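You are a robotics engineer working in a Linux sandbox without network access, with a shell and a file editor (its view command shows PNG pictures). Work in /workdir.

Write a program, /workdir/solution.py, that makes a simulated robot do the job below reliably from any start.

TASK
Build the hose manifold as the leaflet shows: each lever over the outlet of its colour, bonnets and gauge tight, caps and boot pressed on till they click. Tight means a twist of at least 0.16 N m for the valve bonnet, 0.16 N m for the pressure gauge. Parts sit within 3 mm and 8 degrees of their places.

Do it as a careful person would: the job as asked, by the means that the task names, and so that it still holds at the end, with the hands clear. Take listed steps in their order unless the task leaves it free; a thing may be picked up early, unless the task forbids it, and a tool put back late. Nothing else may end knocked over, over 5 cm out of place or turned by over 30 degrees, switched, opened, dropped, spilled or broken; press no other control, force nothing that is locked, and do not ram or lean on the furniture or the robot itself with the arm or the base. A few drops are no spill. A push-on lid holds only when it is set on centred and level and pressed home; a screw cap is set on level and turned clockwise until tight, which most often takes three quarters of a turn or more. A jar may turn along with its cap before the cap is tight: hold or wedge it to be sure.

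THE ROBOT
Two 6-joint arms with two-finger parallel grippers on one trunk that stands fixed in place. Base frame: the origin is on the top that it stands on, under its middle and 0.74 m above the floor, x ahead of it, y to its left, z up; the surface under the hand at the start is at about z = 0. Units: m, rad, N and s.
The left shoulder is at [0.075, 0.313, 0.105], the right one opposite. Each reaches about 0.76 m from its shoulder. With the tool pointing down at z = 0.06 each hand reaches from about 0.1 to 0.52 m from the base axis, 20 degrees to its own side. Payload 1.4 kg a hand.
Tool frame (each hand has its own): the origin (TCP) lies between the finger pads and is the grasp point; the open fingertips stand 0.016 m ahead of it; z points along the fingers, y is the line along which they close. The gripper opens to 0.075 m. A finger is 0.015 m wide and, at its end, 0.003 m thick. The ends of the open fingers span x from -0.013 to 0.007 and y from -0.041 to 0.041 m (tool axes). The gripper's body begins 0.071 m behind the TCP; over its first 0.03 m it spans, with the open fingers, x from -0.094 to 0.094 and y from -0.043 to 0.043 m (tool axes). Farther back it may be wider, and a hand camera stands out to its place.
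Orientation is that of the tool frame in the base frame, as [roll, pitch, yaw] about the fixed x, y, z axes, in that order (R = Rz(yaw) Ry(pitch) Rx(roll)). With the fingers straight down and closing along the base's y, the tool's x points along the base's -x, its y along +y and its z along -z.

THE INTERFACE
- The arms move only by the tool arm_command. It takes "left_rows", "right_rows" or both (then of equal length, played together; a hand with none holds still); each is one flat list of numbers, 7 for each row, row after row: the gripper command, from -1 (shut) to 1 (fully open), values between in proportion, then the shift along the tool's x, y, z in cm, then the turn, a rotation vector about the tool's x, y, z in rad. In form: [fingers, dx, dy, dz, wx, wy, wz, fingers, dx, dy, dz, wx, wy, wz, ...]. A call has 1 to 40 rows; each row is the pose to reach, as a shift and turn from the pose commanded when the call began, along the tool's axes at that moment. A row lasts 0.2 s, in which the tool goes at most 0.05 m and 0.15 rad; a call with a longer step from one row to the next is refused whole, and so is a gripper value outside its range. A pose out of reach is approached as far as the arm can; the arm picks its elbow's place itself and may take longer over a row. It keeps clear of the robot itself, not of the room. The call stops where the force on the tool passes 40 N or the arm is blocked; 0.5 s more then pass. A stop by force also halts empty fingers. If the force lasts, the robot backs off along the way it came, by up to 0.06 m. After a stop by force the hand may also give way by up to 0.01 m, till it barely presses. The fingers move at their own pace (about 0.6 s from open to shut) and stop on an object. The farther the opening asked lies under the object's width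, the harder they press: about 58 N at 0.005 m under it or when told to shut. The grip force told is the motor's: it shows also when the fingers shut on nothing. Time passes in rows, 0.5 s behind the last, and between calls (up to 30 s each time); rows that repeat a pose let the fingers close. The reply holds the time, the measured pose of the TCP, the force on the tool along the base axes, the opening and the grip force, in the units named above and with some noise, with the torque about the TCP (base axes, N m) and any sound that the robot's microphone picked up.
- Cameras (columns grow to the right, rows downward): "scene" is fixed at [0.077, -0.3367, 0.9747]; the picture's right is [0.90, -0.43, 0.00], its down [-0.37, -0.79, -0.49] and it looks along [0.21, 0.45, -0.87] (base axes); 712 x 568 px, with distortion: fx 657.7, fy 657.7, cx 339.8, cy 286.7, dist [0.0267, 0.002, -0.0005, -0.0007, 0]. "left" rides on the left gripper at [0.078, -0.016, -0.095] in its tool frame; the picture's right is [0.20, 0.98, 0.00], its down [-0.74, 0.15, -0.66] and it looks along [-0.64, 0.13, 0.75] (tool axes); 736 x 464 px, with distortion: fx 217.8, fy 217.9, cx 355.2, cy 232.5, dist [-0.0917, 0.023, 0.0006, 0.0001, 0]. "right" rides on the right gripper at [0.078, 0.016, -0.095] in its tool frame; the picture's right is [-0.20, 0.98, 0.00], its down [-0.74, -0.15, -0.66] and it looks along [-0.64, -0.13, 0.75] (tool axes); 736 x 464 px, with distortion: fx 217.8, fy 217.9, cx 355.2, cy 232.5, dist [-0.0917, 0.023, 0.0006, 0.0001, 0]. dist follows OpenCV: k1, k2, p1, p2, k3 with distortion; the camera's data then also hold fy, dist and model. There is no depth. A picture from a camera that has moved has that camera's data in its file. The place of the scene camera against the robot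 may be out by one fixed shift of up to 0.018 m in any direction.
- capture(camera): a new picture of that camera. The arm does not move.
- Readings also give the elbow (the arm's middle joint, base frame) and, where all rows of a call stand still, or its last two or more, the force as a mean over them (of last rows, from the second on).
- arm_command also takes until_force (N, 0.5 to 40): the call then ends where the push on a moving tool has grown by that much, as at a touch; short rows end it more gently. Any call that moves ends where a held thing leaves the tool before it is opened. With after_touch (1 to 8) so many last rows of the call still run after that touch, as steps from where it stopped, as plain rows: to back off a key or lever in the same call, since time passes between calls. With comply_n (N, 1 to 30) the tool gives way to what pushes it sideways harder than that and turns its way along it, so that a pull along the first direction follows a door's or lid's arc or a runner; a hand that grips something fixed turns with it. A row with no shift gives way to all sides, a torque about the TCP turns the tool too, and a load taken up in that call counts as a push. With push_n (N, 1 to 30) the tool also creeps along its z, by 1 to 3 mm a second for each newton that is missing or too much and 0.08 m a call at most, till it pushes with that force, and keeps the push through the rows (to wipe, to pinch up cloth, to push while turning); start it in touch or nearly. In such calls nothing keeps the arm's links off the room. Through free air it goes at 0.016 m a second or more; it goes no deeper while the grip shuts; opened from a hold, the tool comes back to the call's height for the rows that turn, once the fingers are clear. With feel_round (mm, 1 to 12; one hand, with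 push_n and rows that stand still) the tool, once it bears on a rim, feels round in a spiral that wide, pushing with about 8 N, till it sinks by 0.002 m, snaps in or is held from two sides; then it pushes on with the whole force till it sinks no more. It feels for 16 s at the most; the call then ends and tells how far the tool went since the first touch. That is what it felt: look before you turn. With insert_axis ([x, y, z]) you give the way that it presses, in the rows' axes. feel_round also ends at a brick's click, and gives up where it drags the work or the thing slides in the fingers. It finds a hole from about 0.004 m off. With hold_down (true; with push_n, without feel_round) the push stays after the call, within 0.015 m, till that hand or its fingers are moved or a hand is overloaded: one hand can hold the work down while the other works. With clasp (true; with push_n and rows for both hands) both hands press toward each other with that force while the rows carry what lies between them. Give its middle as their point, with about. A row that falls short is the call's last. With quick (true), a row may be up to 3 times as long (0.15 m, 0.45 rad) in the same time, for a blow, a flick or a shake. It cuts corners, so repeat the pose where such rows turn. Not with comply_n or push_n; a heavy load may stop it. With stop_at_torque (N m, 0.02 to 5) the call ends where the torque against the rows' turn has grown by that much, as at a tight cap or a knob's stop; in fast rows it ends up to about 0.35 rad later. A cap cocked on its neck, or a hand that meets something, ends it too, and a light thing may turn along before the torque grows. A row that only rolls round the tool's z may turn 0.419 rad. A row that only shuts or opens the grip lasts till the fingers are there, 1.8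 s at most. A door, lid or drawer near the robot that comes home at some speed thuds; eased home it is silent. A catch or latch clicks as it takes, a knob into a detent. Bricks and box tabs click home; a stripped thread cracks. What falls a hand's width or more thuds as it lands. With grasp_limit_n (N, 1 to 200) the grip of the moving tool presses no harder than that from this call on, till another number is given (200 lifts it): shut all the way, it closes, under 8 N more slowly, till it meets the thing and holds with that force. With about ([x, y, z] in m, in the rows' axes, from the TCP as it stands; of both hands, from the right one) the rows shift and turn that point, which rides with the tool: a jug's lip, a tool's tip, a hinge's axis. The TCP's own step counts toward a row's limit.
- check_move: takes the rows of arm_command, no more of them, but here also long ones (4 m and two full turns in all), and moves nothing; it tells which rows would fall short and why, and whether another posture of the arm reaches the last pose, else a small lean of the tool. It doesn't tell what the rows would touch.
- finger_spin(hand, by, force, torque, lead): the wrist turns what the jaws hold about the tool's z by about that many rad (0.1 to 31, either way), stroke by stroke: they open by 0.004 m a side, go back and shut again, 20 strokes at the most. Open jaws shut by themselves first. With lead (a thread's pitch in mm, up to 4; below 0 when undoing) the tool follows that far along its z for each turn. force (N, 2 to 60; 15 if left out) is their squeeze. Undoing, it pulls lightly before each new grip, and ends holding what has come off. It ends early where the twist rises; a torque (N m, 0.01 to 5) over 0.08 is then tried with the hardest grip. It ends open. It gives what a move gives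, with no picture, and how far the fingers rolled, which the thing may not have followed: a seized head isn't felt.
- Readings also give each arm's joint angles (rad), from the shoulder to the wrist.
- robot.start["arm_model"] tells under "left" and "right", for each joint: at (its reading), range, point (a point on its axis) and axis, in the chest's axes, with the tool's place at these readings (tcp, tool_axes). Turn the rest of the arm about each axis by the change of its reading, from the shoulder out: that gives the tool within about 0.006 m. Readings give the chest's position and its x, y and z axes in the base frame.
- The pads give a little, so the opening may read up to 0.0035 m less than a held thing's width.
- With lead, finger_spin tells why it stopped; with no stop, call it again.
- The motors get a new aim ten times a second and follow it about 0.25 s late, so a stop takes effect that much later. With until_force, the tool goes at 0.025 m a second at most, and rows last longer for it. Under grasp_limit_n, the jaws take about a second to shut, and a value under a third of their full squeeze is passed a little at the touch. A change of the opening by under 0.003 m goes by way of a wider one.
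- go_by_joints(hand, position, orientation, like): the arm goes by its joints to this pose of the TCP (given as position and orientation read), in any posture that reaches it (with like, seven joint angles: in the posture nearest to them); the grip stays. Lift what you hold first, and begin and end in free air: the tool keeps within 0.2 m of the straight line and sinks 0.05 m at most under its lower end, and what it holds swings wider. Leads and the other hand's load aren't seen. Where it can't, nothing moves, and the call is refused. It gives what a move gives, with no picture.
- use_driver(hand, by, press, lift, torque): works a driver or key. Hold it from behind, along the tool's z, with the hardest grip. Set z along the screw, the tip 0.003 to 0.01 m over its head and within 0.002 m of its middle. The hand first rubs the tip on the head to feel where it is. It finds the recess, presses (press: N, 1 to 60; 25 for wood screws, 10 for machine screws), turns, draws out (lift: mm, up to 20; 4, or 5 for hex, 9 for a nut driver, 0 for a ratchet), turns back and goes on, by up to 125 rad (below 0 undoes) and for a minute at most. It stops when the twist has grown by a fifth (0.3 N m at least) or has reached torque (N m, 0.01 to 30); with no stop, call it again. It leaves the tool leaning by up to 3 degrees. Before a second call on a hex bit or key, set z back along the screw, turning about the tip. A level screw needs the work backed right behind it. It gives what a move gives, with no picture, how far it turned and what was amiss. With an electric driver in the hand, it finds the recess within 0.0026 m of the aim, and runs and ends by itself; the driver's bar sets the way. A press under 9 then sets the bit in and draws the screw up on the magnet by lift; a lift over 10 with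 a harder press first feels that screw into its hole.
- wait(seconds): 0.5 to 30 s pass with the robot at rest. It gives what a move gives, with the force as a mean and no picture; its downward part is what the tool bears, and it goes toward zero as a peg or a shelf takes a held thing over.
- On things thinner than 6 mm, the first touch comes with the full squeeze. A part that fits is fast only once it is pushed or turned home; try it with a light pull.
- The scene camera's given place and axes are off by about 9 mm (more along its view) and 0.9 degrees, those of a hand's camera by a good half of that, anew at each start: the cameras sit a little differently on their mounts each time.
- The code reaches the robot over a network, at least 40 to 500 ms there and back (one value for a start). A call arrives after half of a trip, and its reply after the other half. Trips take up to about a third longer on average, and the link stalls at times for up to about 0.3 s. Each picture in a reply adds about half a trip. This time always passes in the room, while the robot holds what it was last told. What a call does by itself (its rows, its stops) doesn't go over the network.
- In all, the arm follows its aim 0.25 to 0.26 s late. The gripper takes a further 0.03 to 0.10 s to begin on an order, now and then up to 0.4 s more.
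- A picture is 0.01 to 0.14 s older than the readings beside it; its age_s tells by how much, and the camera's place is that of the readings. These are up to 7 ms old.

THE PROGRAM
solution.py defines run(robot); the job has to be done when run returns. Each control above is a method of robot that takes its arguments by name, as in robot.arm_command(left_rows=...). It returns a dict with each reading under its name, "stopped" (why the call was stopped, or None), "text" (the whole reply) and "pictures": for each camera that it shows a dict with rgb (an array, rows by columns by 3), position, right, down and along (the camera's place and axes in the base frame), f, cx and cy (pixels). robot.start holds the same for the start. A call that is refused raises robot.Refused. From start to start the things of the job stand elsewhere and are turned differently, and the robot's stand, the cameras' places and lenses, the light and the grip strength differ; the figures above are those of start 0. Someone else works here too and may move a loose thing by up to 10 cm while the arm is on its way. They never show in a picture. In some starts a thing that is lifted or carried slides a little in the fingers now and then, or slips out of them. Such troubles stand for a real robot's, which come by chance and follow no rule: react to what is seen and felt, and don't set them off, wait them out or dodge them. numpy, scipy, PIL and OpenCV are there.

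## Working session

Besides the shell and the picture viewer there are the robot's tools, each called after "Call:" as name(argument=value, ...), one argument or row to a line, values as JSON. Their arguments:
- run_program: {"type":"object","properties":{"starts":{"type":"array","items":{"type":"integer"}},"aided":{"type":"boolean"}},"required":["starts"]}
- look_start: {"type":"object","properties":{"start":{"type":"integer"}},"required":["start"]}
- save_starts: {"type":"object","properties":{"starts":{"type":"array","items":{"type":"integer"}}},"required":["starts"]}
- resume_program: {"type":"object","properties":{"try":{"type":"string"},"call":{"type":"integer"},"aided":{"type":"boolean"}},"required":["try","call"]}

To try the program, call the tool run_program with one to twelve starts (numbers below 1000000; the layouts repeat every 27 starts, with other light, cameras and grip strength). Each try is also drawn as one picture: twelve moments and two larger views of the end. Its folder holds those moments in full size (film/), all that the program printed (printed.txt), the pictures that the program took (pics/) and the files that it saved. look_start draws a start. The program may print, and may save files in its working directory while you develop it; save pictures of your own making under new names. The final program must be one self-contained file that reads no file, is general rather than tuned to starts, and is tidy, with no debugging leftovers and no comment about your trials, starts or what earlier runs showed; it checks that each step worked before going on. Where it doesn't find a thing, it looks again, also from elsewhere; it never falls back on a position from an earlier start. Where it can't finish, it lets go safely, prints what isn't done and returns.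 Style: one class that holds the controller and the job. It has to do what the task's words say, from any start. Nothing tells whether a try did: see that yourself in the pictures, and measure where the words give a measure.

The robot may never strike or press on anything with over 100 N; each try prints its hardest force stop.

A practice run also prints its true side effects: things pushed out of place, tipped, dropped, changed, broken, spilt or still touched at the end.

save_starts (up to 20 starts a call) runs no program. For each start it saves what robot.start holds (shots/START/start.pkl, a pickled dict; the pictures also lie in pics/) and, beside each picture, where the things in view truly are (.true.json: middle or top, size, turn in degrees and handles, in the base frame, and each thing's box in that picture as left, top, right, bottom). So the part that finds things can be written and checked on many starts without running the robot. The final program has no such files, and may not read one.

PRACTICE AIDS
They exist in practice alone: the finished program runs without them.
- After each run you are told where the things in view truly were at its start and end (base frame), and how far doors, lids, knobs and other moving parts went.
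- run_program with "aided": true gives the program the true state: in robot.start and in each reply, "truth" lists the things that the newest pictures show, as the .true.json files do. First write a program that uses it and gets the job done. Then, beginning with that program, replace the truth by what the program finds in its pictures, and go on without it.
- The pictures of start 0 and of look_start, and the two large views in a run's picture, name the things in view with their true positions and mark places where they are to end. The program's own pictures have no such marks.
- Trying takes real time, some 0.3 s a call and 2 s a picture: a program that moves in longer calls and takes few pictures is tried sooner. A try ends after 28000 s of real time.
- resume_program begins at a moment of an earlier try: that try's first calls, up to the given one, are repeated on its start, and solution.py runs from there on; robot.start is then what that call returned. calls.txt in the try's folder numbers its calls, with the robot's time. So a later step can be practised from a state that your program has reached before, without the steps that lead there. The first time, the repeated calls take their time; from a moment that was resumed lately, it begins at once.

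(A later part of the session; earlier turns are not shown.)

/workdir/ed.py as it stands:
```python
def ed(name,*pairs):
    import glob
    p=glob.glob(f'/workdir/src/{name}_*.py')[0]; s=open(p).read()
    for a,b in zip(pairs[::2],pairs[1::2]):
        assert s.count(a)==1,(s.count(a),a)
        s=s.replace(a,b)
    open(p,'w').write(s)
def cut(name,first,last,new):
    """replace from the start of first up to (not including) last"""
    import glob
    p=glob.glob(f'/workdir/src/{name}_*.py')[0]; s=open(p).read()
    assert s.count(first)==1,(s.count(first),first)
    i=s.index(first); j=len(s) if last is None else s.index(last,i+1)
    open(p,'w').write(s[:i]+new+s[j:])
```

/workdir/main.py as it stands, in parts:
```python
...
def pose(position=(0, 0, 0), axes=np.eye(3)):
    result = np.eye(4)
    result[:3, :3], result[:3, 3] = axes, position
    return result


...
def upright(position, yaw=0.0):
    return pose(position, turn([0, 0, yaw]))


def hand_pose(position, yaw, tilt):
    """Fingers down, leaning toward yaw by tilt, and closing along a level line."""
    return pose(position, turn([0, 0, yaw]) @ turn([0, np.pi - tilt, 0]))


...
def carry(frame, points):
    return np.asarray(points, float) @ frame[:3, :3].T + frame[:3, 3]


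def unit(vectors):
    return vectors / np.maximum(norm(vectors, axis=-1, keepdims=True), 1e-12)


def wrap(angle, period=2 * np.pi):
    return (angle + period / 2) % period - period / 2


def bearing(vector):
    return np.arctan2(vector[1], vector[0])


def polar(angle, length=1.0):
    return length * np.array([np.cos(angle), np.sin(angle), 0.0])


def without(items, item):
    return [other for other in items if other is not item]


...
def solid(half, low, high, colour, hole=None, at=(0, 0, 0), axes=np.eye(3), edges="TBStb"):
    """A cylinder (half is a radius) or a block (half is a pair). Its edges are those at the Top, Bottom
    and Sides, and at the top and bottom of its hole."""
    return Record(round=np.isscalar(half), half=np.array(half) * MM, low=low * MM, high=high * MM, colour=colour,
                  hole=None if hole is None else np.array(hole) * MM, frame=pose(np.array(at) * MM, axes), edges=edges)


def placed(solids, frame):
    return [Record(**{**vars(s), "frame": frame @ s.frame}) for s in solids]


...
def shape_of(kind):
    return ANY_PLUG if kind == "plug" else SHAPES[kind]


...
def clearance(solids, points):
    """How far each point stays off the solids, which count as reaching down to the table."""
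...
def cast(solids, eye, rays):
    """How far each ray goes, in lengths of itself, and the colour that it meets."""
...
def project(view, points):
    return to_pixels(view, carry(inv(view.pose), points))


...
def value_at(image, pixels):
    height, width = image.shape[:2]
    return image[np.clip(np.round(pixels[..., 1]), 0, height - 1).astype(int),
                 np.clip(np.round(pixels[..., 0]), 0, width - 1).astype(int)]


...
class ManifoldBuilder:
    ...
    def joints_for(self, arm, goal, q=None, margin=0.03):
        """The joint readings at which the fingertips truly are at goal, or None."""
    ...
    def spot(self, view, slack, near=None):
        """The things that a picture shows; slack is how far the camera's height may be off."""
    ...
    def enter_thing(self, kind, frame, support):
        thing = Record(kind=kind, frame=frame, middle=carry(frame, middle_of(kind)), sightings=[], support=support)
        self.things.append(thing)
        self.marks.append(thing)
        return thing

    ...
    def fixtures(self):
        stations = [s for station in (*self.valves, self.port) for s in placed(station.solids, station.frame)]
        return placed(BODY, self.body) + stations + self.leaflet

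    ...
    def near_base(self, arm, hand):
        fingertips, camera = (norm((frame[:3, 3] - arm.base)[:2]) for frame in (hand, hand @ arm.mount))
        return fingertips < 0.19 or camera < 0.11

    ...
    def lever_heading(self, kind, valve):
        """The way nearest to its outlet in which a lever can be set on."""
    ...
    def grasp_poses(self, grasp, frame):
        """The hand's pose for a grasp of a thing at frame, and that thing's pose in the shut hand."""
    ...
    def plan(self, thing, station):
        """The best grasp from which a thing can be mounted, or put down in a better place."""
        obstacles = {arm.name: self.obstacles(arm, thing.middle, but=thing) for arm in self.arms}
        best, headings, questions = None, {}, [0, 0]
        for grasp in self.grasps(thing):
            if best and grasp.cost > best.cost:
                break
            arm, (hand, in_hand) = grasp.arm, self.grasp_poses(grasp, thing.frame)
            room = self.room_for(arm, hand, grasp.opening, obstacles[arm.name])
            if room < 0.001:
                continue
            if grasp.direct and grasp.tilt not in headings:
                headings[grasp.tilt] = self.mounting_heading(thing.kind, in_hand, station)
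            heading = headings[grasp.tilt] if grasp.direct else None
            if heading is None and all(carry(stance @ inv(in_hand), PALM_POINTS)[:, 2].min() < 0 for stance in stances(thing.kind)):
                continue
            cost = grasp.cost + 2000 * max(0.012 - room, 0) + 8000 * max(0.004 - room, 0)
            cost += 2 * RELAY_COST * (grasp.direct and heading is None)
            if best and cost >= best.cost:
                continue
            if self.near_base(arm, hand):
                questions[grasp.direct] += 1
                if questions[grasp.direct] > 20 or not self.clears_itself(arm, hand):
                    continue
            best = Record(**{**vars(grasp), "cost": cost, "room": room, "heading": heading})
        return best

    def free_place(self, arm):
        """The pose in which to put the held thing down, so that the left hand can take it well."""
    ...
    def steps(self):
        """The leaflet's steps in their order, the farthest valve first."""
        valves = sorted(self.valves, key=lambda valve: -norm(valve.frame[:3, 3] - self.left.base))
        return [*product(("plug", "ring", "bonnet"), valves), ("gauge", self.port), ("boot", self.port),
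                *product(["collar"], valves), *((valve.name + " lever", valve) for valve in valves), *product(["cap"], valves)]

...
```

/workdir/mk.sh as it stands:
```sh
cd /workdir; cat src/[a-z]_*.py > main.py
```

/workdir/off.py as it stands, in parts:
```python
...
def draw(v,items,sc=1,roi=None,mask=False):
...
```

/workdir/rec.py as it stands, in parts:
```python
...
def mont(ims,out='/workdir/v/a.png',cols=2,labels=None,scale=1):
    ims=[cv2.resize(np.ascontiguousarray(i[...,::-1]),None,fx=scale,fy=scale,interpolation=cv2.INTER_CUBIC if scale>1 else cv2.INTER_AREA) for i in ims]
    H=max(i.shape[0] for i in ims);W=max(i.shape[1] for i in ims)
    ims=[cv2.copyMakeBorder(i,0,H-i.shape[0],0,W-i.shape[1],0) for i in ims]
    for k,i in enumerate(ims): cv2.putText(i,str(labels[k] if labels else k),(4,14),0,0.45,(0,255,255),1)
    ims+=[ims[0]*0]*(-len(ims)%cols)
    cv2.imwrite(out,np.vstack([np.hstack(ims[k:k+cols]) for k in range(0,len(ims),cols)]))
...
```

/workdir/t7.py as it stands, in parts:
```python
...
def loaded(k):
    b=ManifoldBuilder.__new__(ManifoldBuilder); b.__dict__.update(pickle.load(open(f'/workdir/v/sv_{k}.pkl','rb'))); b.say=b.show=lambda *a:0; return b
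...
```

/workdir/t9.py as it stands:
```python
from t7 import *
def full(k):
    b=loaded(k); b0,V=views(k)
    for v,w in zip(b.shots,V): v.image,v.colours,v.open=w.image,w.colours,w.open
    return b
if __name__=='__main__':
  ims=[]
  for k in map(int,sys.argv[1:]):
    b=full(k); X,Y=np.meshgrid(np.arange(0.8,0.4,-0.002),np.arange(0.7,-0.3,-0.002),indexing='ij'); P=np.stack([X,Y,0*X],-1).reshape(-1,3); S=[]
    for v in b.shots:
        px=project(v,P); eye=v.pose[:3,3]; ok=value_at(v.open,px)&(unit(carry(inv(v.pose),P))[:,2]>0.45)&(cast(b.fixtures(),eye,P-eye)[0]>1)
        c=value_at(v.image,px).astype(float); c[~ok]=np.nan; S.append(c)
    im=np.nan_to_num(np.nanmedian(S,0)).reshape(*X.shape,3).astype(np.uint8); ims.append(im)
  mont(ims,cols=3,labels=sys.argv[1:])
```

```bash
cd /workdir; export OMP_NUM_THREADS=1 OPENBLAS_NUM_THREADS=1; cat > u1.py <<'E'
"""offline dry plan of the whole job"""
from t7 import *
def dry(k):
    b=loaded(k); b.clears_itself=lambda a,h: True; out=[]; t0=time.time(); tmax=0
    for kind,st in b.steps():
        t=time.time()
        try:
            if 'lever' in kind:
                st.heading=b.lever_heading(kind,st); d=np.degrees(wrap(st.heading-bearing(-b.body[:3,0])))
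                if abs(d)>1: out.append('%s:h%.0f'%(kind[:4],d))
            for n in range(4):
                wanted = 1 if st is b.port or "lever" in kind else sum(kind not in v.done for v in b.valves)
                things = sorted((t for t in b.things if t.kind == kind), key=lambda t: -t.support)[:wanted]
                g=min(filter(None,(b.plan(t,st) for t in things)),key=lambda g:g.cost,default=None)
                if g is None: out.append('%s:NONE(%d/%d)'%(kind[:4],len(things),wanted)); break
                b.things=without(b.things,g.thing); hand,inh=b.grasp_poses(g,g.thing.frame)
                note=''
                if g.room<0.005: note+='r%.1f'%(g.room*1000)
                if b.near_base(g.arm,hand): note+='N'
                if g.heading is not None:
                    if note: out.append('%s:%s'%(kind[:4],note))
                    break
                out.append('%s:%s%s%s'%(kind[:4],g.arm.name[0].upper(),'%.0f'%np.degrees(g.tilt) if g.tilt>rad(31) or g.tilt<0 else '',note))
                g.arm.held=Record(kind=kind,frame=inh,width=0)
                try: f=b.free_place(g.arm)
                finally: g.arm.held=None
                b.enter_thing(kind,f,10)
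            else: out.append(kind+':LOOP')
        except (Trouble,DeadEnd) as e: out.append('!!%s'%e)
        st.solids=st.solids+placed(shape_of(kind),upright(UP*PARTS[kind].home,np.pi)); st.done.append(kind); tmax=max(tmax,time.time()-t)
    print(k,'%.0fs/%.0f'%(time.time()-t0,tmax),' '.join(out),flush=True)
if __name__=='__main__':
    for k in map(int,sys.argv[1:]): dry(k)
E
(python u1.py $(seq 0 13) > v/o1.txt 2>&1 &  python u1.py $(seq 14 26) > v/o2.txt 2>&1; wait); cat v/o1.txt v/o2.txt
```

```text
Traceback (most recent call last):
  File "/workdir/u1.py", line 33, in <module>
    for k in map(int,sys.argv[1:]): dry(k)
                                    ~~~^^^
  File "/workdir/u1.py", line 14, in dry
    g=min(filter(None,(b.plan(t,st) for t in things)),key=lambda g:g.cost,default=None)
  File "/workdir/u1.py", line 14, in <genexpr>
    g=min(filter(None,(b.plan(t,st) for t in things)),key=lambda g:g.cost,default=None)
                       ~~~~~~^^^^^^
  File "/workdir/main.py", line 1179, in plan
    questions[grasp.direct] += 1
    ~~~~~~~~~^^^^^^^^^^^^^^
TypeError: list indices must be integers or slices, not numpy.bool
Traceback (most recent call last):
  File "/workdir/u1.py", line 33, in <module>
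    for k in map(int,sys.argv[1:]): dry(k)
                                    ~~~^^^
  File "/workdir/u1.py", line 14, in dry
    g=min(filter(None,(b.plan(t,st) for t in things)),key=lambda g:g.cost,default=None)
  File "/workdir/u1.py", line 14, in <genexpr>
    g=min(filter(None,(b.plan(t,st) for t in things)),key=lambda g:g.cost,default=None)
                       ~~~~~~^^^^^^
  File "/workdir/main.py", line 1179, in plan
    questions[grasp.direct] += 1
    ~~~~~~~~~^^^^^^^^^^^^^^
TypeError: list indices must be integers or slices, not numpy.bool
```

```bash
cd /workdir; export OMP_NUM_THREADS=1 OPENBLAS_NUM_THREADS=1; python - <<'E'
from ed import *
ed('e','best, headings, questions = None, {}, [0, 0]','best, headings, questions = None, {}, {False: 0, True: 0}')
E
sh mk.sh; (python u1.py $(seq 0 13) > v/o1.txt 2>&1 &  python u1.py $(seq 14 26) > v/o2.txt 2>&1; wait); cat v/o1.txt v/o2.txt
```

```text
0 14s/2 bonn:N coll:R coll:RN blue:R yell:R cap:N cap:R
1 13s/2 plug:L46 gaug:N coll:R yell:R gree:R cap:R cap:RN
2 6s/1 bonn:L40 boot:N coll:R blue:R yell:R gree:R
3 18s/3 plug:N plug:N gaug:N coll:N coll:R blue:L yell:R37 gree:R cap:R cap:R
4 10s/3 plug:N plug:L46 plug:NONE(0/1) bonn:L46 gaug:N coll:N gree:L blue:R
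5 16s/4 gaug:R coll:R coll:R43 blue:R yell:R gree:L cap:r1.7
6 16s/3 plug:N plug:L55 ring:L43r2.1 gaug:N gree:h32 yell:h32 yell:L blue:h32
7 17s/5 plug:N ring:NONE(0/1) bonn:NONE(1/1) gaug:N coll:R37 coll:R43r4.3 yell:R cap:N
8 3s/1 plug:N bonn:N blue:R yell:R
9 11s/3 plug:N ring:r4.9 blue:R yell:R gree:R cap:RN cap:R
10 13s/2 ring:N gaug:N boot:N blue:h-56 blue:NONE(0/1) yell:h-48 yell:R gree:h-48 gree:R
11 14s/4 blue:L gree:R yell:R cap:N cap:R
12 11s/1 plug:N plug:L37 ring:N gaug:N blue:R gree:LN yell:R cap:R
13 8s/1 plug:N bonn:N blue:R yell:R cap:R
14 11s/1 plug:L37 ring:L37 bonn:N coll:N blue:R yell:R gree:R cap:R
15 13s/3 plug:N bonn:L46r1.6 boot:N coll:N gree:R43
16 4s/1 ring:N yell:R gree:R
17 12s/2 ring:N gaug:N coll:R blue:R yell:R cap:R
18 16s/2 bonn:L37 boot:N coll:R coll:R blue:R gree:R cap:RN cap:R
19 10s/1 plug:L43 ring:N bonn:N gaug:N boot:N blue:R
20 8s/3 boot:N coll:NONE(1/1) gree:L blue:R yell:R
21 10s/3 ring:N bonn:N coll:R coll:RN blue:NONE(1/1) yell:R gree:R cap:R cap:R
22 10s/2 plug:N bonn:NONE(1/1) coll:R gree:R yell:R
23 8s/1 plug:N plug:L49 gaug:N coll:N blue:R yell:NONE(1/1) gree:R
24 7s/2 plug:N plug:NONE(0/1) gaug:N gree:R cap:N
25 9s/1 plug:N gaug:N coll:R blue:R yell:R cap:R cap:r2.7
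26 16s/3 bonn:N bonn:L43 coll:R coll:R blue:R37 yell:R cap:R
```

```bash
cd /workdir; export OMP_NUM_THREADS=1 OPENBLAS_NUM_THREADS=1; cat > u2.py <<'E'
from t7 import *
import lay
for k,kind in ((20,'collar'),(21,'blue lever'),(22,'bonnet'),(23,'yellow lever'),(7,'bonnet'),(7,'ring'),(4,'plug'),(24,'plug'),(10,'blue lever'),(15,'bonnet'),(6,'ring')):
    b=loaded(k); b.clears_itself=lambda a,h: True
    print('==',k,kind,'body',b.body[:2,3].round(3))
    for t in b.things:
        if t.kind==kind:
            g=b.plan(t,b.valves[1])
            print('  ',t.middle.round(3),'sup %.1f'%t.support,'r',[round(norm((t.middle-a.base)[:2]),3) for a in b.arms],'head %.0f'%np.degrees(wrap(bearing(t.frame[:3,0])-bearing(t.middle-b.left.base))), g and (g.arm.name,round(np.degrees(g.tilt)),round(g.room,4)),
              [(o.kind,round(norm((o.middle-t.middle)[:2]),3)) for o in b.things if o is not t and norm((o.middle-t.middle)[:2])<0.09], 'fix %.3f'%clearance(b.fixtures(),t.middle[None])[0])
    print('   truth',[(np.round(t['centre'],3).tolist()) for t in lay.things(k) if kind.split()[-1] in t['name']])
E
python u2.py
```

```text
== 20 collar body [0.346 0.27 ]
   [0.492 0.057 0.004] sup 8.4 r [np.float64(0.496), np.float64(0.561)] head 29 ('left', 10, np.float64(0.0108)) [] fix 0.053
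   [0.303 0.033 0.004] sup 6.8 r [np.float64(0.361), np.float64(0.412)] head 48 ('left', 10, np.float64(0.017)) [('cap', np.float64(0.086))] fix 0.115
   [0.014 0.074 0.004] sup 0.9 r [np.float64(0.231), np.float64(0.376)] head 102 None [] fix 0.234
   truth [[0.021, 0.074, 0.005], [0.309, 0.033, 0.005], [0.496, 0.056, 0.005]]
== 21 blue lever body [0.382 0.075]
   [ 0.007 -0.149  0.008] sup 0.6 r [np.float64(0.452), np.float64(0.16)] head -46 None [] fix 0.298
   truth [[0.457, -0.315, 0.008], [0.231, -0.46, 0.008], [0.027, -0.133, 0.008]]
== 22 bonnet body [0.433 0.237]
   [0.667 0.659 0.011] sup 2.8 r [np.float64(0.705), np.float64(1.134)] head -31 None [] fix 0.231
   [0.187 0.506 0.011] sup 2.6 r [np.float64(0.242), np.float64(0.816)] head -58 ('left', 10, np.float64(0.0318)) [] fix 0.217
   [0.303 0.458 0.011] sup 1.8 r [np.float64(0.29), np.float64(0.796)] head -33 ('left', 10, np.float64(0.0432)) [] fix 0.093
   truth [[0.298, 0.454, 0.011], [0.659, 0.652, 0.011]]
== 23 yellow lever body [0.425 0.265]
   [0.692 0.02  0.008] sup 2.4 r [np.float64(0.691), np.float64(0.708)] head 85 None [] fix 0.079
   truth [[0.374, 0.081, 0.008], [0.683, -0.003, 0.008], [0.499, -0.136, 0.008]]
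== 7 bonnet body [0.44  0.311]
   [0.347 0.653 0.011] sup 2.9 r [np.float64(0.455), np.float64(0.996)] head -51 ('left', 10, np.float64(0.027)) [] fix 0.221
   [0.301 0.545 0.011] sup 2.6 r [np.float64(0.344), np.float64(0.879)] head -45 ('left', 13, np.float64(0.0115)) [('plug', np.float64(0.067))] fix 0.122
   [0.712 0.658 0.011] sup 2.1 r [np.float64(0.744), np.float64(1.159)] head -29 None [] fix 0.192
   truth [[0.338, 0.653, 0.011], [0.702, 0.659, 0.011]]
== 7 ring body [0.44  0.311]
   [0.266 0.173 0.014] sup 2.6 r [np.float64(0.242), np.float64(0.516)] head 32 ('left', 10, np.float64(0.0305)) [] fix 0.105
   [0.543 0.495 0.014] sup 1.0 r [np.float64(0.521), np.float64(0.93)] head -22 ('left', 13, np.float64(0.0057)) [] fix 0.052
   truth [[0.259, 0.173, 0.007], [0.534, 0.495, 0.007], [0.557, 0.752, 0.007]]
== 4 plug body [0.407 0.305]
   [0.198 0.444 0.024] sup 3.5 r [np.float64(0.199), np.float64(0.756)] head -46 ('left', 10, np.float64(0.0494)) [('boot', np.float64(0.086))] fix 0.134
   [0.465 0.809 0.024] sup 0.6 r [np.float64(0.651), np.float64(1.181)] head -52 ('left', 46, np.float64(0.011)) [] fix 0.375
   truth [[0.463, 0.798, 0.052], [0.204, 0.438, 0.052], [0.583, 0.545, 0.052]]
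== 24 plug body [0.446 0.203]
   [0.454 0.575 0.024] sup 3.2 r [np.float64(0.481), np.float64(0.96)] head -35 ('left', 13, np.float64(0.0135)) [('ring', np.float64(0.074))] fix 0.157
   [0.172 0.46  0.024] sup 2.5 r [np.float64(0.195), np.float64(0.768)] head -55 ('left', 10, np.float64(0.0545)) [] fix 0.205
   truth [[0.46, 0.568, 0.052], [0.179, 0.455, 0.052], [0.194, 0.518, 0.052]]
== 10 blue lever body [0.459 0.22 ]
   truth [[0.386, -0.27, 0.008], [0.495, -0.167, 0.008], [0.207, -0.052, 0.008]]
== 15 bonnet body [0.421 0.357]
   [0.308 0.62  0.011] sup 5.0 r [np.float64(0.405), np.float64(0.953)] head -52 ('left', 10, np.float64(0.0156)) [] fix 0.144
   [0.442 0.665 0.011] sup 4.6 r [np.float64(0.528), np.float64(1.037)] head -44 ('left', 19, np.float64(0.0112)) [] fix 0.154
   [0.62  0.647 0.011] sup 2.5 r [np.float64(0.659), np.float64(1.1)] head -32 None [('ring', np.float64(0.079))] fix 0.059
   truth [[0.309, 0.615, 0.011], [0.443, 0.659, 0.011]]
== 6 ring body [0.45  0.257]
   [0.526 0.496 0.014] sup 3.1 r [np.float64(0.506), np.float64(0.923)] head -23 ('left', 13, np.float64(0.0134)) [] fix 0.085
   [0.447 0.377 0.014] sup 2.4 r [np.float64(0.394), np.float64(0.779)] head -11 ('left', 10, np.float64(0.0056)) [] fix 0.044
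   [0.629 0.646 0.014] sup 1.3 r [np.float64(0.666), np.float64(1.104)] head -31 ('left', 43, np.float64(0.0021)) [('plug', np.float64(0.081))] fix 0.169
   truth [[0.53, 0.494, 0.007], [0.452, 0.375, 0.007], [0.63, 0.642, 0.007]]
```

```bash
cd /workdir; export OMP_NUM_THREADS=1 OPENBLAS_NUM_THREADS=1; cat > u3.py <<'E'
from t9 import *
k=int(sys.argv[1]); P=np.array(eval(sys.argv[2])); kind=sys.argv[3]
b=full(k); ims=[]; lab=[]
for i,v in enumerate(b.shots):
    c=carry(inv(v.pose),P)
    if unit(c)[2]<0.4 or norm(c)>0.62: continue
    px=project(v,P)
    if not(0<px[0]<736 and 0<px[1]<400): continue
    S=[s for s in b.spot(v,0.002) if norm(s.pixel-px)<60]
    print(i,px.round(),'%.2f'%norm(c),[(s.kind,round(s.score,2)) for s in S])
    roi=(px[0]-60,px[1]-70,120,120)
    ims.append(draw(v,[(SHAPES[s.kind],s.frame) for s in S],2,roi)); lab.append(i)
    w=Record(image=PAL[v.colours].astype(np.float32),open=v.open); ims.append(draw(w,[],2,roi,mask=True)); lab.append(i)
mont(ims,cols=6,labels=lab)
E
python u3.py 24 "[0.188,0.522,0.024]" plug
```

```text
11 [532. 284.] 0.52 [('gauge', np.float32(0.83)), ('bonnet', np.float64(0.31))]
16 [432. 257.] 0.37 [('plug', np.float32(0.86))]
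17 [488. 192.] 0.32 [('plug', np.float64(0.79)), ('plug', np.float64(0.29))]
19 [339.  68.] 0.24 [('ring', np.float64(0.33))]
22 [288. 184.] 0.28 [('plug', np.float32(0.76))]
```

View /workdir/v/a.png

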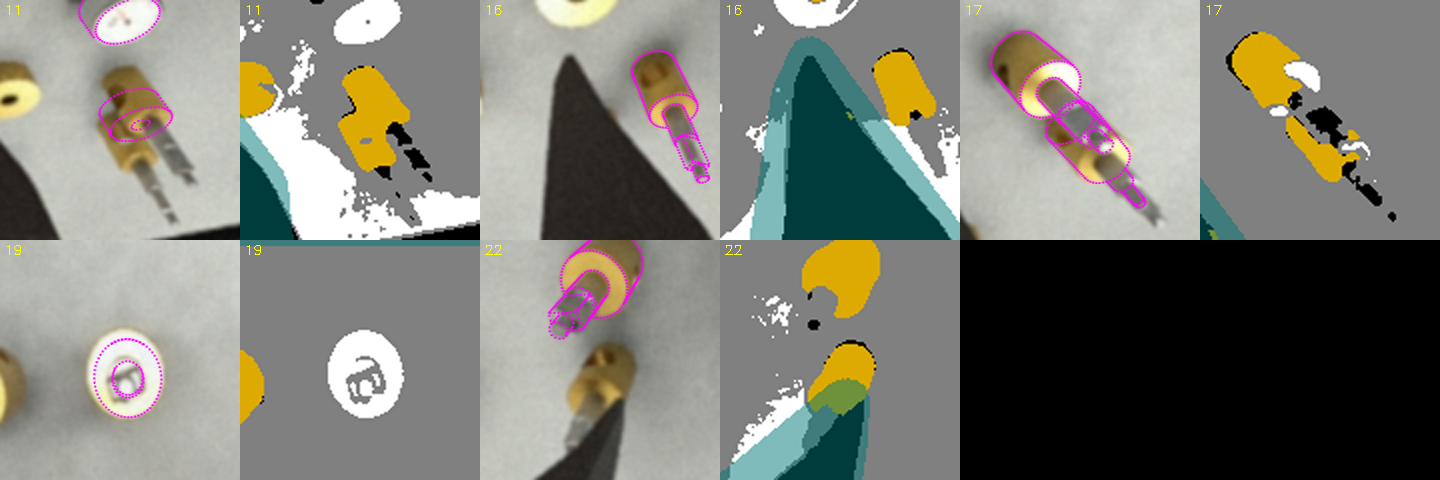

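```bash
cd /workdir; export OMP_NUM_THREADS=1 OPENBLAS_NUM_THREADS=1; cat > u4.py <<'E'
from t9 import *
import lay, main
b=full(24); L=b.left
opens={a.name:next(v for v in b.shots if v.arm is a) for a in b.arms}
def vw(arm,heading,reach,height,tilt,roll):
    goal = hand_pose(arm.base + polar(rad(heading), reach) + UP * height, rad(heading), rad(tilt))@ upright((0, 0, 0), -rad(roll))
    ok=b.joints_for(arm,goal,margin=0.06) is not None
    return Record(**{**vars(opens[arm.name]),'pose':goal@arm.mount,'ok':ok})
def cov(V,P,fix=None):
    n=np.zeros(len(P))
    for v in V:
        eye=v.pose[:3,3]; d=norm(P-eye,axis=1); ok=np.ones(len(P),bool)
        for o in ((0.02,0,0),(-0.02,0,0),(0,0.02,0),(0,-0.02,0),(0,0,0.03)):
            ok&=value_at(v.open,project(v,P+o))&(unit(carry(inv(v.pose),P+o))[:,2]>0.45)
        if fix: ok&=cast(fix,eye,P-eye)[0]>1
        n+=ok*np.clip((0.55-d)/0.25,0,1)
    return n
def picture(LO):
    V=[vw(a,*l) for a in b.arms for l in LO[a.name]]; print([i for i,v in enumerate(V) if not v.ok])
    X,Y=np.meshgrid(np.arange(0.8,-0.1,-0.005),np.arange(0.95,-0.7,-0.005),indexing='ij'); P=np.stack([X,Y,0*X+0.01],-1).reshape(-1,3)
    n=cov(V,P).reshape(X.shape); im=cv2.applyColorMap(np.clip(n*40,0,255).astype(np.uint8),cv2.COLORMAP_JET)[...,::-1]
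    im=cv2.resize(im,None,fx=4,fy=4,interpolation=cv2.INTER_NEAREST); worst=[]
    for k in range(27):
        bk=loaded(k); T=[t for t in lay.things(k) if t['name'] not in('manifold body',) and t['centre'][2]<0.06 and 'leaf' not in t['name']]
        Q=np.array([[*t['centre'][:2],0.01] for t in T]+[[*t.middle[:2],0.01] for t in bk.things if t.support>1]); c=cov(V,Q,bk.fixtures())
        worst+=[(round(x,1),k,*q[:2].round(2)) for x,q in zip(c,Q) if clearance(bk.fixtures(),q[None])[0]>0]
        for q in Q: cv2.circle(im,(int((0.95-q[1])*800),int((0.8-q[0])*800)),2,(0,0,0),-1)
    print([tuple(map(float,w)) for w in sorted(set(worst))[:24]]); return im
if __name__=='__main__': mont([picture(LOOKOUTS)],cols=1)
E
python u4.py
```

```text
[]
[(0.0, 7.0, 0.7, 0.66), (0.0, 7.0, 0.71, 0.66), (0.2, 22.0, 0.67, 0.66), (0.3, 22.0, 0.66, 0.65), (0.5, 6.0, 0.68, 0.58), (0.8, 0.0, 0.17, 0.57), (0.8, 0.0, 0.18, 0.57), (0.8, 1.0, 0.65, 0.55), (0.8, 23.0, 0.17, 0.56), (0.8, 23.0, 0.51, 0.77), (0.8, 23.0, 0.52, 0.77), (0.8, 26.0, 0.6, 0.62), (0.9, 1.0, 0.18, 0.54), (0.9, 2.0, 0.18, 0.55), (0.9, 2.0, 0.19, 0.55), (0.9, 19.0, 0.61, 0.58), (1.0, 1.0, 0.18, 0.53), (1.0, 4.0, 0.46, 0.8), (1.0, 6.0, 0.63, 0.65), (1.0, 8.0, 0.16, 0.04), (1.0, 19.0, 0.2, -0.04), (1.0, 19.0, 0.62, 0.58), (1.0, 20.0, 0.58, 0.6), (1.1, 7.0, 0.56, 0.75)]
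```

View /workdir/v/a.png

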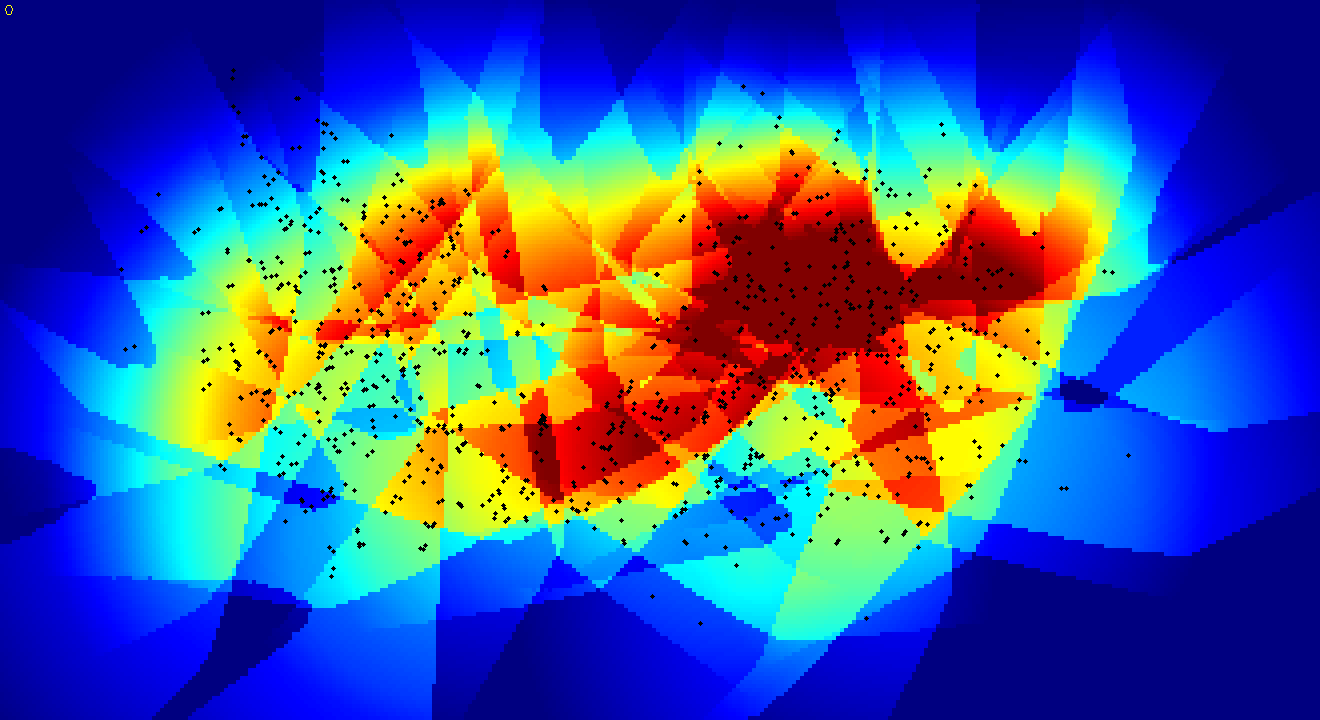

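```bash
cd /workdir; export OMP_NUM_THREADS=1 OPENBLAS_NUM_THREADS=1; cat > u5.py <<'E'
from u4 import *
rng=np.random.default_rng(0); Q=[]
for k in range(27):
    bk=loaded(k); Q+=[[*t.middle[:2],0.01] for t in bk.things if t.support>0.55]
Q=np.array(Q); Q=np.vstack([Q+np.c_[rng.normal(0,0.04,(len(Q),2)),np.zeros(len(Q))] for _ in range(4)])
fix=loaded(7).fixtures(); Q=Q[(clearance(fix,Q)>0)&(norm(Q[:,:2],axis=1)>0.07)]
LO={k:list(v) for k,v in LOOKOUTS.items()}
n=cov([vw(a,*l) for a in b.arms for l in LO[a.name]],Q,fix)
C=[]
for a in b.arms:
    for h,(r,z,t),roll in product(range(-75,91,15) if a is b.left else range(-60,76,15),[(0.18,.145,2),(0.24,.145,2),(0.3,.15,6),(0.36,.15,12),(0.42,.165,17),(0.5,.165,25),(0.56,.165,35),(0.33,.24,28)],(0,75,-75)):
        if 0.06+r*np.cos(rad(h))>0.49: continue
        v=vw(a,h,r,z,t,roll)
        if v.ok: C.append((a.name,(h,r,z,t,roll),cov([v],Q,fix)))
f=lambda n: np.exp(-1.2*n).sum()
print(f(n))
for i in range(8):
    c=min(C,key=lambda c:f(n+c[2])); n=n+c[2]; print(c[:2],f(n)); LO[c[0]].append(c[1])
mont([picture(LO)],cols=1)
E
python u5.py
```

```text
108.85210580552837
('left', (30, 0.42, 0.165, 17, 75)) 84.76383187790132
('right', (75, 0.3, 0.15, 6, -75)) 69.41491515962109
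('left', (15, 0.42, 0.165, 17, -75)) 58.858190965493606
('left', (45, 0.18, 0.145, 2, -75)) 51.244788674961285
('left', (45, 0.56, 0.165, 35, -75)) 44.604022309525014
('right', (15, 0.18, 0.145, 2, 0)) 38.946847326315094
('left', (30, 0.42, 0.165, 17, 75)) 34.203345734386765
('left', (-75, 0.3, 0.15, 6, -75)) 30.682487206262586
[]
[(1.4, 23.0, 0.68, -0.0), (1.4, 23.0, 0.69, 0.02), (1.6, 7.0, 0.71, 0.66), (1.7, 7.0, 0.7, 0.66), (1.8, 23.0, 0.51, 0.77), (1.8, 23.0, 0.52, 0.77), (2.0, 4.0, 0.46, 0.8), (2.0, 7.0, 0.56, 0.75), (2.1, 20.0, 0.02, 0.07), (2.2, 7.0, 0.64, -0.1), (2.2, 7.0, 0.65, -0.02), (2.2, 12.0, 0.05, 0.13), (2.2, 12.0, 0.54, 0.67), (2.3, 6.0, 0.68, 0.58), (2.3, 21.0, 0.23, -0.46), (2.3, 22.0, 0.67, 0.66), (2.4, 6.0, 0.68, 0.58), (2.4, 13.0, 0.64, -0.23), (2.5, 4.0, 0.36, 0.79), (2.6, 4.0, 0.37, 0.78), (2.6, 13.0, 0.63, -0.23), (2.6, 22.0, 0.66, 0.65), (2.7, 14.0, 0.63, 0.46), (2.8, 19.0, 0.59, -0.15)]
```

View /workdir/start0/pics/000_scene.png

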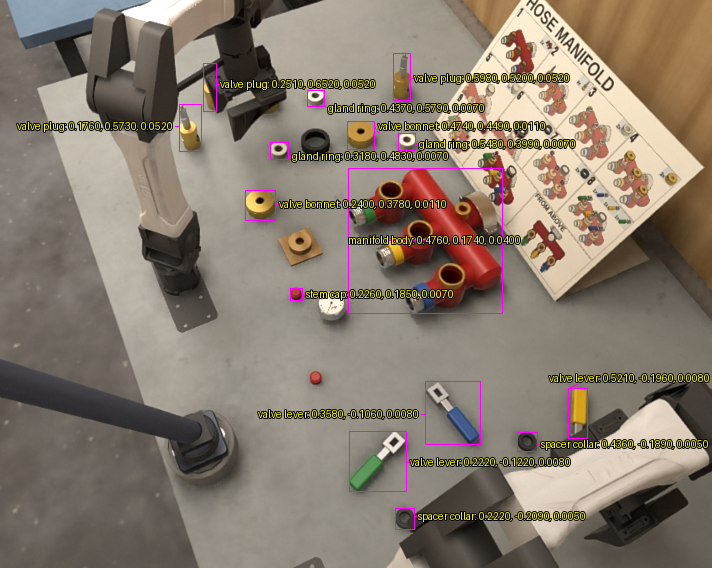

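```bash
cd /workdir; export OMP_NUM_THREADS=1 OPENBLAS_NUM_THREADS=1; ls runs/031_start1 | head -40; ls runs/031_start1/film | head -3; python u3.py 20 "[0.014,0.074,0.004]" collar; cp v/a.png v/b.png; python - <<'E'
from t9 import *
b=full(21); ims=[];lab=[]
for i in (2,9,10,17):
    v=b.shots[i]; ims.append(draw(v,[(placed([solid(55,0,200,BLACK)],np.eye(4)),np.eye(4))])); lab.append(i)
mont(ims,cols=2,labels=lab)
E
```

```text
calls.txt
film
film.png
lags.pkl
log.pkl
main_copy.txt
out.txt
pics
printed.txt
show.pkl
solution.py
state_bonnet_blue.pkl
state_bonnet_yellow.pkl
state_cap_blue.pkl
state_collar_blue.pkl
state_collar_yellow.pkl
state_lever_blue.pkl
state_lever_yellow.pkl
state_plug_blue.pkl
state_plug_yellow.pkl
state_ring_blue.pkl
state_ring_yellow.pkl
state_survey.pkl
00_0s.png
01_86s.png
02_233s.png
2 [530. 189.] 0.38 []
3 [470. 280.] 0.48 []
6 [590. 279.] 0.59 [('gauge', np.float64(0.31))]
13 [ 98. 214.] 0.46 [('collar', np.float32(0.94))]
```

View /workdir/v/a.png

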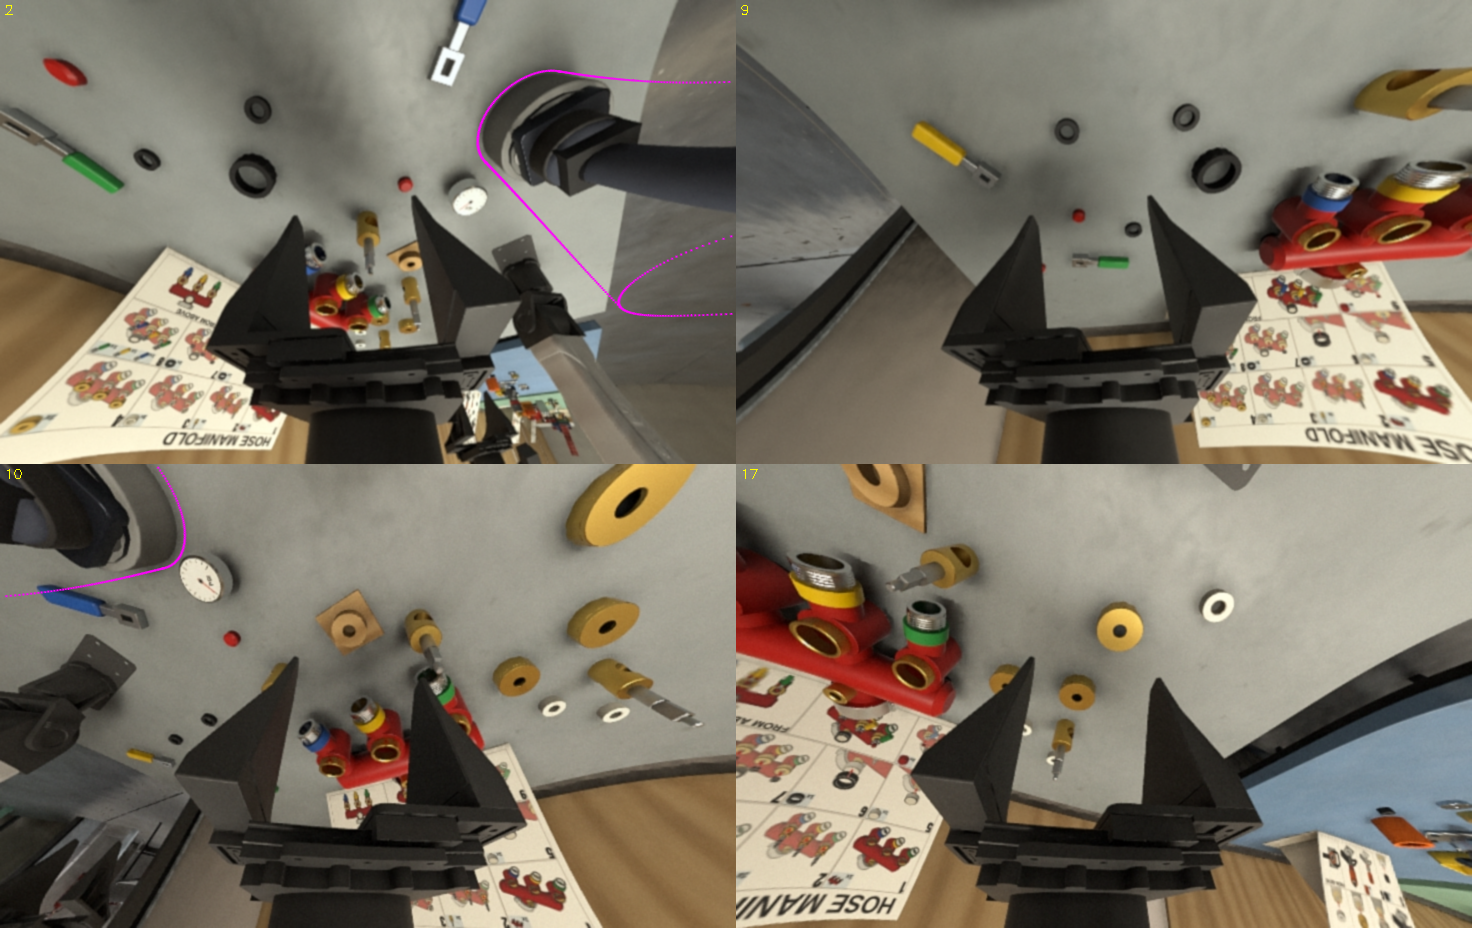

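```bash
cd /workdir; export OMP_NUM_THREADS=1 OPENBLAS_NUM_THREADS=1; python - <<'E'
from t9 import *
b=full(21); ims=[];lab=[]
print(np.degrees(b.left.limits).round(), np.degrees(b.right.limits).round())
S=[solid(52,0,18,BLACK),solid(42,18,45,BLACK),solid(30,45,75,BLACK),solid(20,75,250,BLACK)]
for i,roi in ((2,(436,0,300,260)),(10,(0,0,300,260)),(3,(400,150,300,260)),(13,(0,100,300,260))):
    v=b.shots[i]; ims.append(draw(v,[(S,np.eye(4))],2,roi)); lab.append(i)
mont(ims,cols=2,labels=lab)
E
```

```text
[[-148.  -88.    2.  -88.    2. -118.]
 [ 173.  118.  175.   88.  178.  118.]] [[-148.  -88.    2.  -88.    2. -118.]
 [ 173.  118.  175.   88.  178.  118.]]
```

View /workdir/v/a.png

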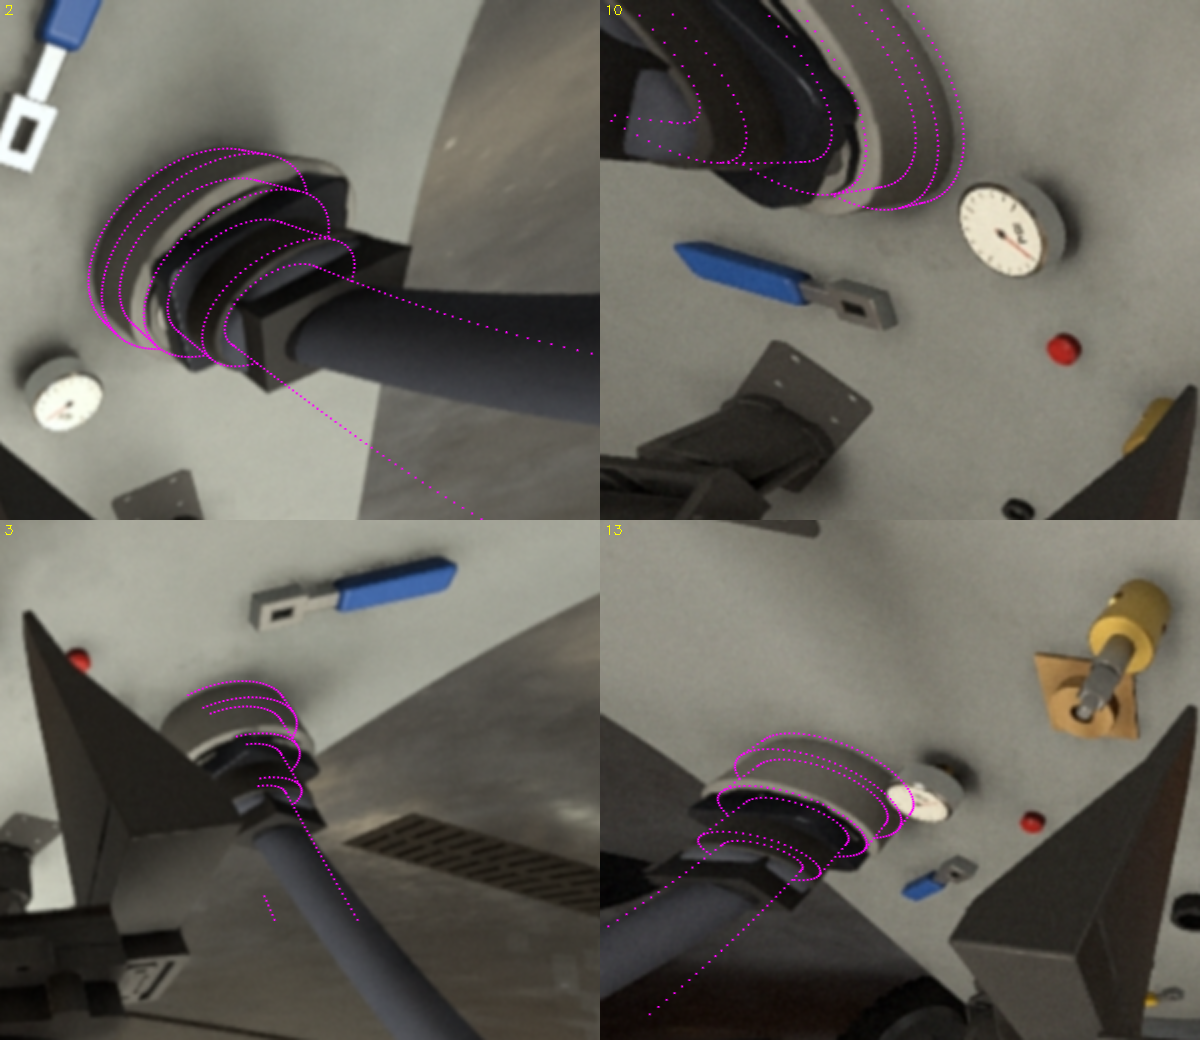

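```bash
cd /workdir; export OMP_NUM_THREADS=1 OPENBLAS_NUM_THREADS=1; python - <<'E'
from t7 import *
for k in (7,22,23):
  b=loaded(k); a=b.left; print(k,(a.errors[:6]*1000).round())
  for z in (0.003,0.02):
    for roll in (0,60,90):
        out=[]
        for tilt in (40,45,50,55,60,65,70):
            H=lambda r: hand_pose(a.base+polar(0.5,r)+UP*z,0.5,rad(tilt))@upright((0,0,0),rad(roll))
            r=0.6
            while b.joints_for(a,H(r+0.004)) is not None: r+=0.004
            out.append('%d:%.3f(%.0f)'%(tilt,r,1000*carry(H(r),PALM_POINTS)[:,2].min()))
        print('  ',z,roll,*out)
E
grep -h "finger" -i start0/pics/*.json | head -3
```

```text
7 [-10.   7.  -1. -32. -37.  -5.]
   0.003 0 40:0.656(9) 45:0.676(-3) 50:0.696(-14) 55:0.716(-25) 60:0.732(-36) 65:0.748(-46) 70:0.764(-57)
   0.003 60 40:0.672(15) 45:0.692(4) 50:0.712(-7) 55:0.728(-17) 60:0.744(-28) 65:0.760(-38) 70:0.768(-48)
   0.003 90 40:0.692(41) 45:0.712(33) 50:0.728(25) 55:0.744(17) 60:0.756(8) 65:0.768(-0) 70:0.776(-9)
   0.02 0 40:0.652(26) 45:0.672(14) 50:0.692(3) 55:0.712(-8) 60:0.732(-19) 65:0.748(-29) 70:0.760(-40)
   0.02 60 40:0.668(32) 45:0.688(21) 50:0.708(10) 55:0.728(-0) 60:0.744(-11) 65:0.756(-21) 70:0.768(-31)
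   0.02 90 40:0.688(58) 45:0.708(50) 50:0.724(42) 55:0.740(34) 60:0.756(25) 65:0.768(17) 70:0.776(8)
22 [ -3.  28. -14. -43. -15. -24.]
   0.003 0 40:0.648(9) 45:0.668(-3) 50:0.688(-14) 55:0.708(-25) 60:0.724(-36) 65:0.740(-46) 70:0.752(-57)
   0.003 60 40:0.664(15) 45:0.684(4) 50:0.704(-7) 55:0.720(-17) 60:0.736(-28) 65:0.748(-38) 70:0.760(-48)
   0.003 90 40:0.680(41) 45:0.700(33) 50:0.720(25) 55:0.732(17) 60:0.748(8) 65:0.756(-0) 70:0.764(-9)
   0.02 0 40:0.640(26) 45:0.664(14) 50:0.684(3) 55:0.704(-8) 60:0.724(-19) 65:0.740(-29) 70:0.752(-40)
   0.02 60 40:0.660(32) 45:0.680(21) 50:0.700(10) 55:0.716(-0) 60:0.732(-11) 65:0.748(-21) 70:0.760(-31)
   0.02 90 40:0.680(58) 45:0.696(50) 50:0.716(42) 55:0.732(34) 60:0.744(25) 65:0.756(17) 70:0.768(8)
23 [-9. 21.  3. 46. -8.  7.]
   0.003 0 40:0.660(9) 45:0.680(-3) 50:0.700(-14) 55:0.720(-25) 60:0.736(-36) 65:0.752(-46) 70:0.764(-57)
   0.003 60 40:0.676(15) 45:0.696(4) 50:0.716(-7) 55:0.732(-17) 60:0.748(-28) 65:0.760(-38) 70:0.772(-48)
   0.003 90 40:0.696(41) 45:0.712(33) 50:0.732(25) 55:0.748(17) 60:0.760(8) 65:0.772(-0) 70:0.780(-9)
   0.02 0 40:0.652(26) 45:0.676(14) 50:0.696(3) 55:0.716(-8) 60:0.736(-19) 65:0.752(-29) 70:0.764(-40)
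   0.02 60 40:0.672(32) 45:0.692(21) 50:0.712(10) 55:0.732(-0) 60:0.748(-11) 65:0.760(-21) 70:0.772(-31)
   0.02 90 40:0.692(58) 45:0.712(50) 50:0.728(42) 55:0.744(34) 60:0.760(25) 65:0.772(17) 70:0.780(8)
```

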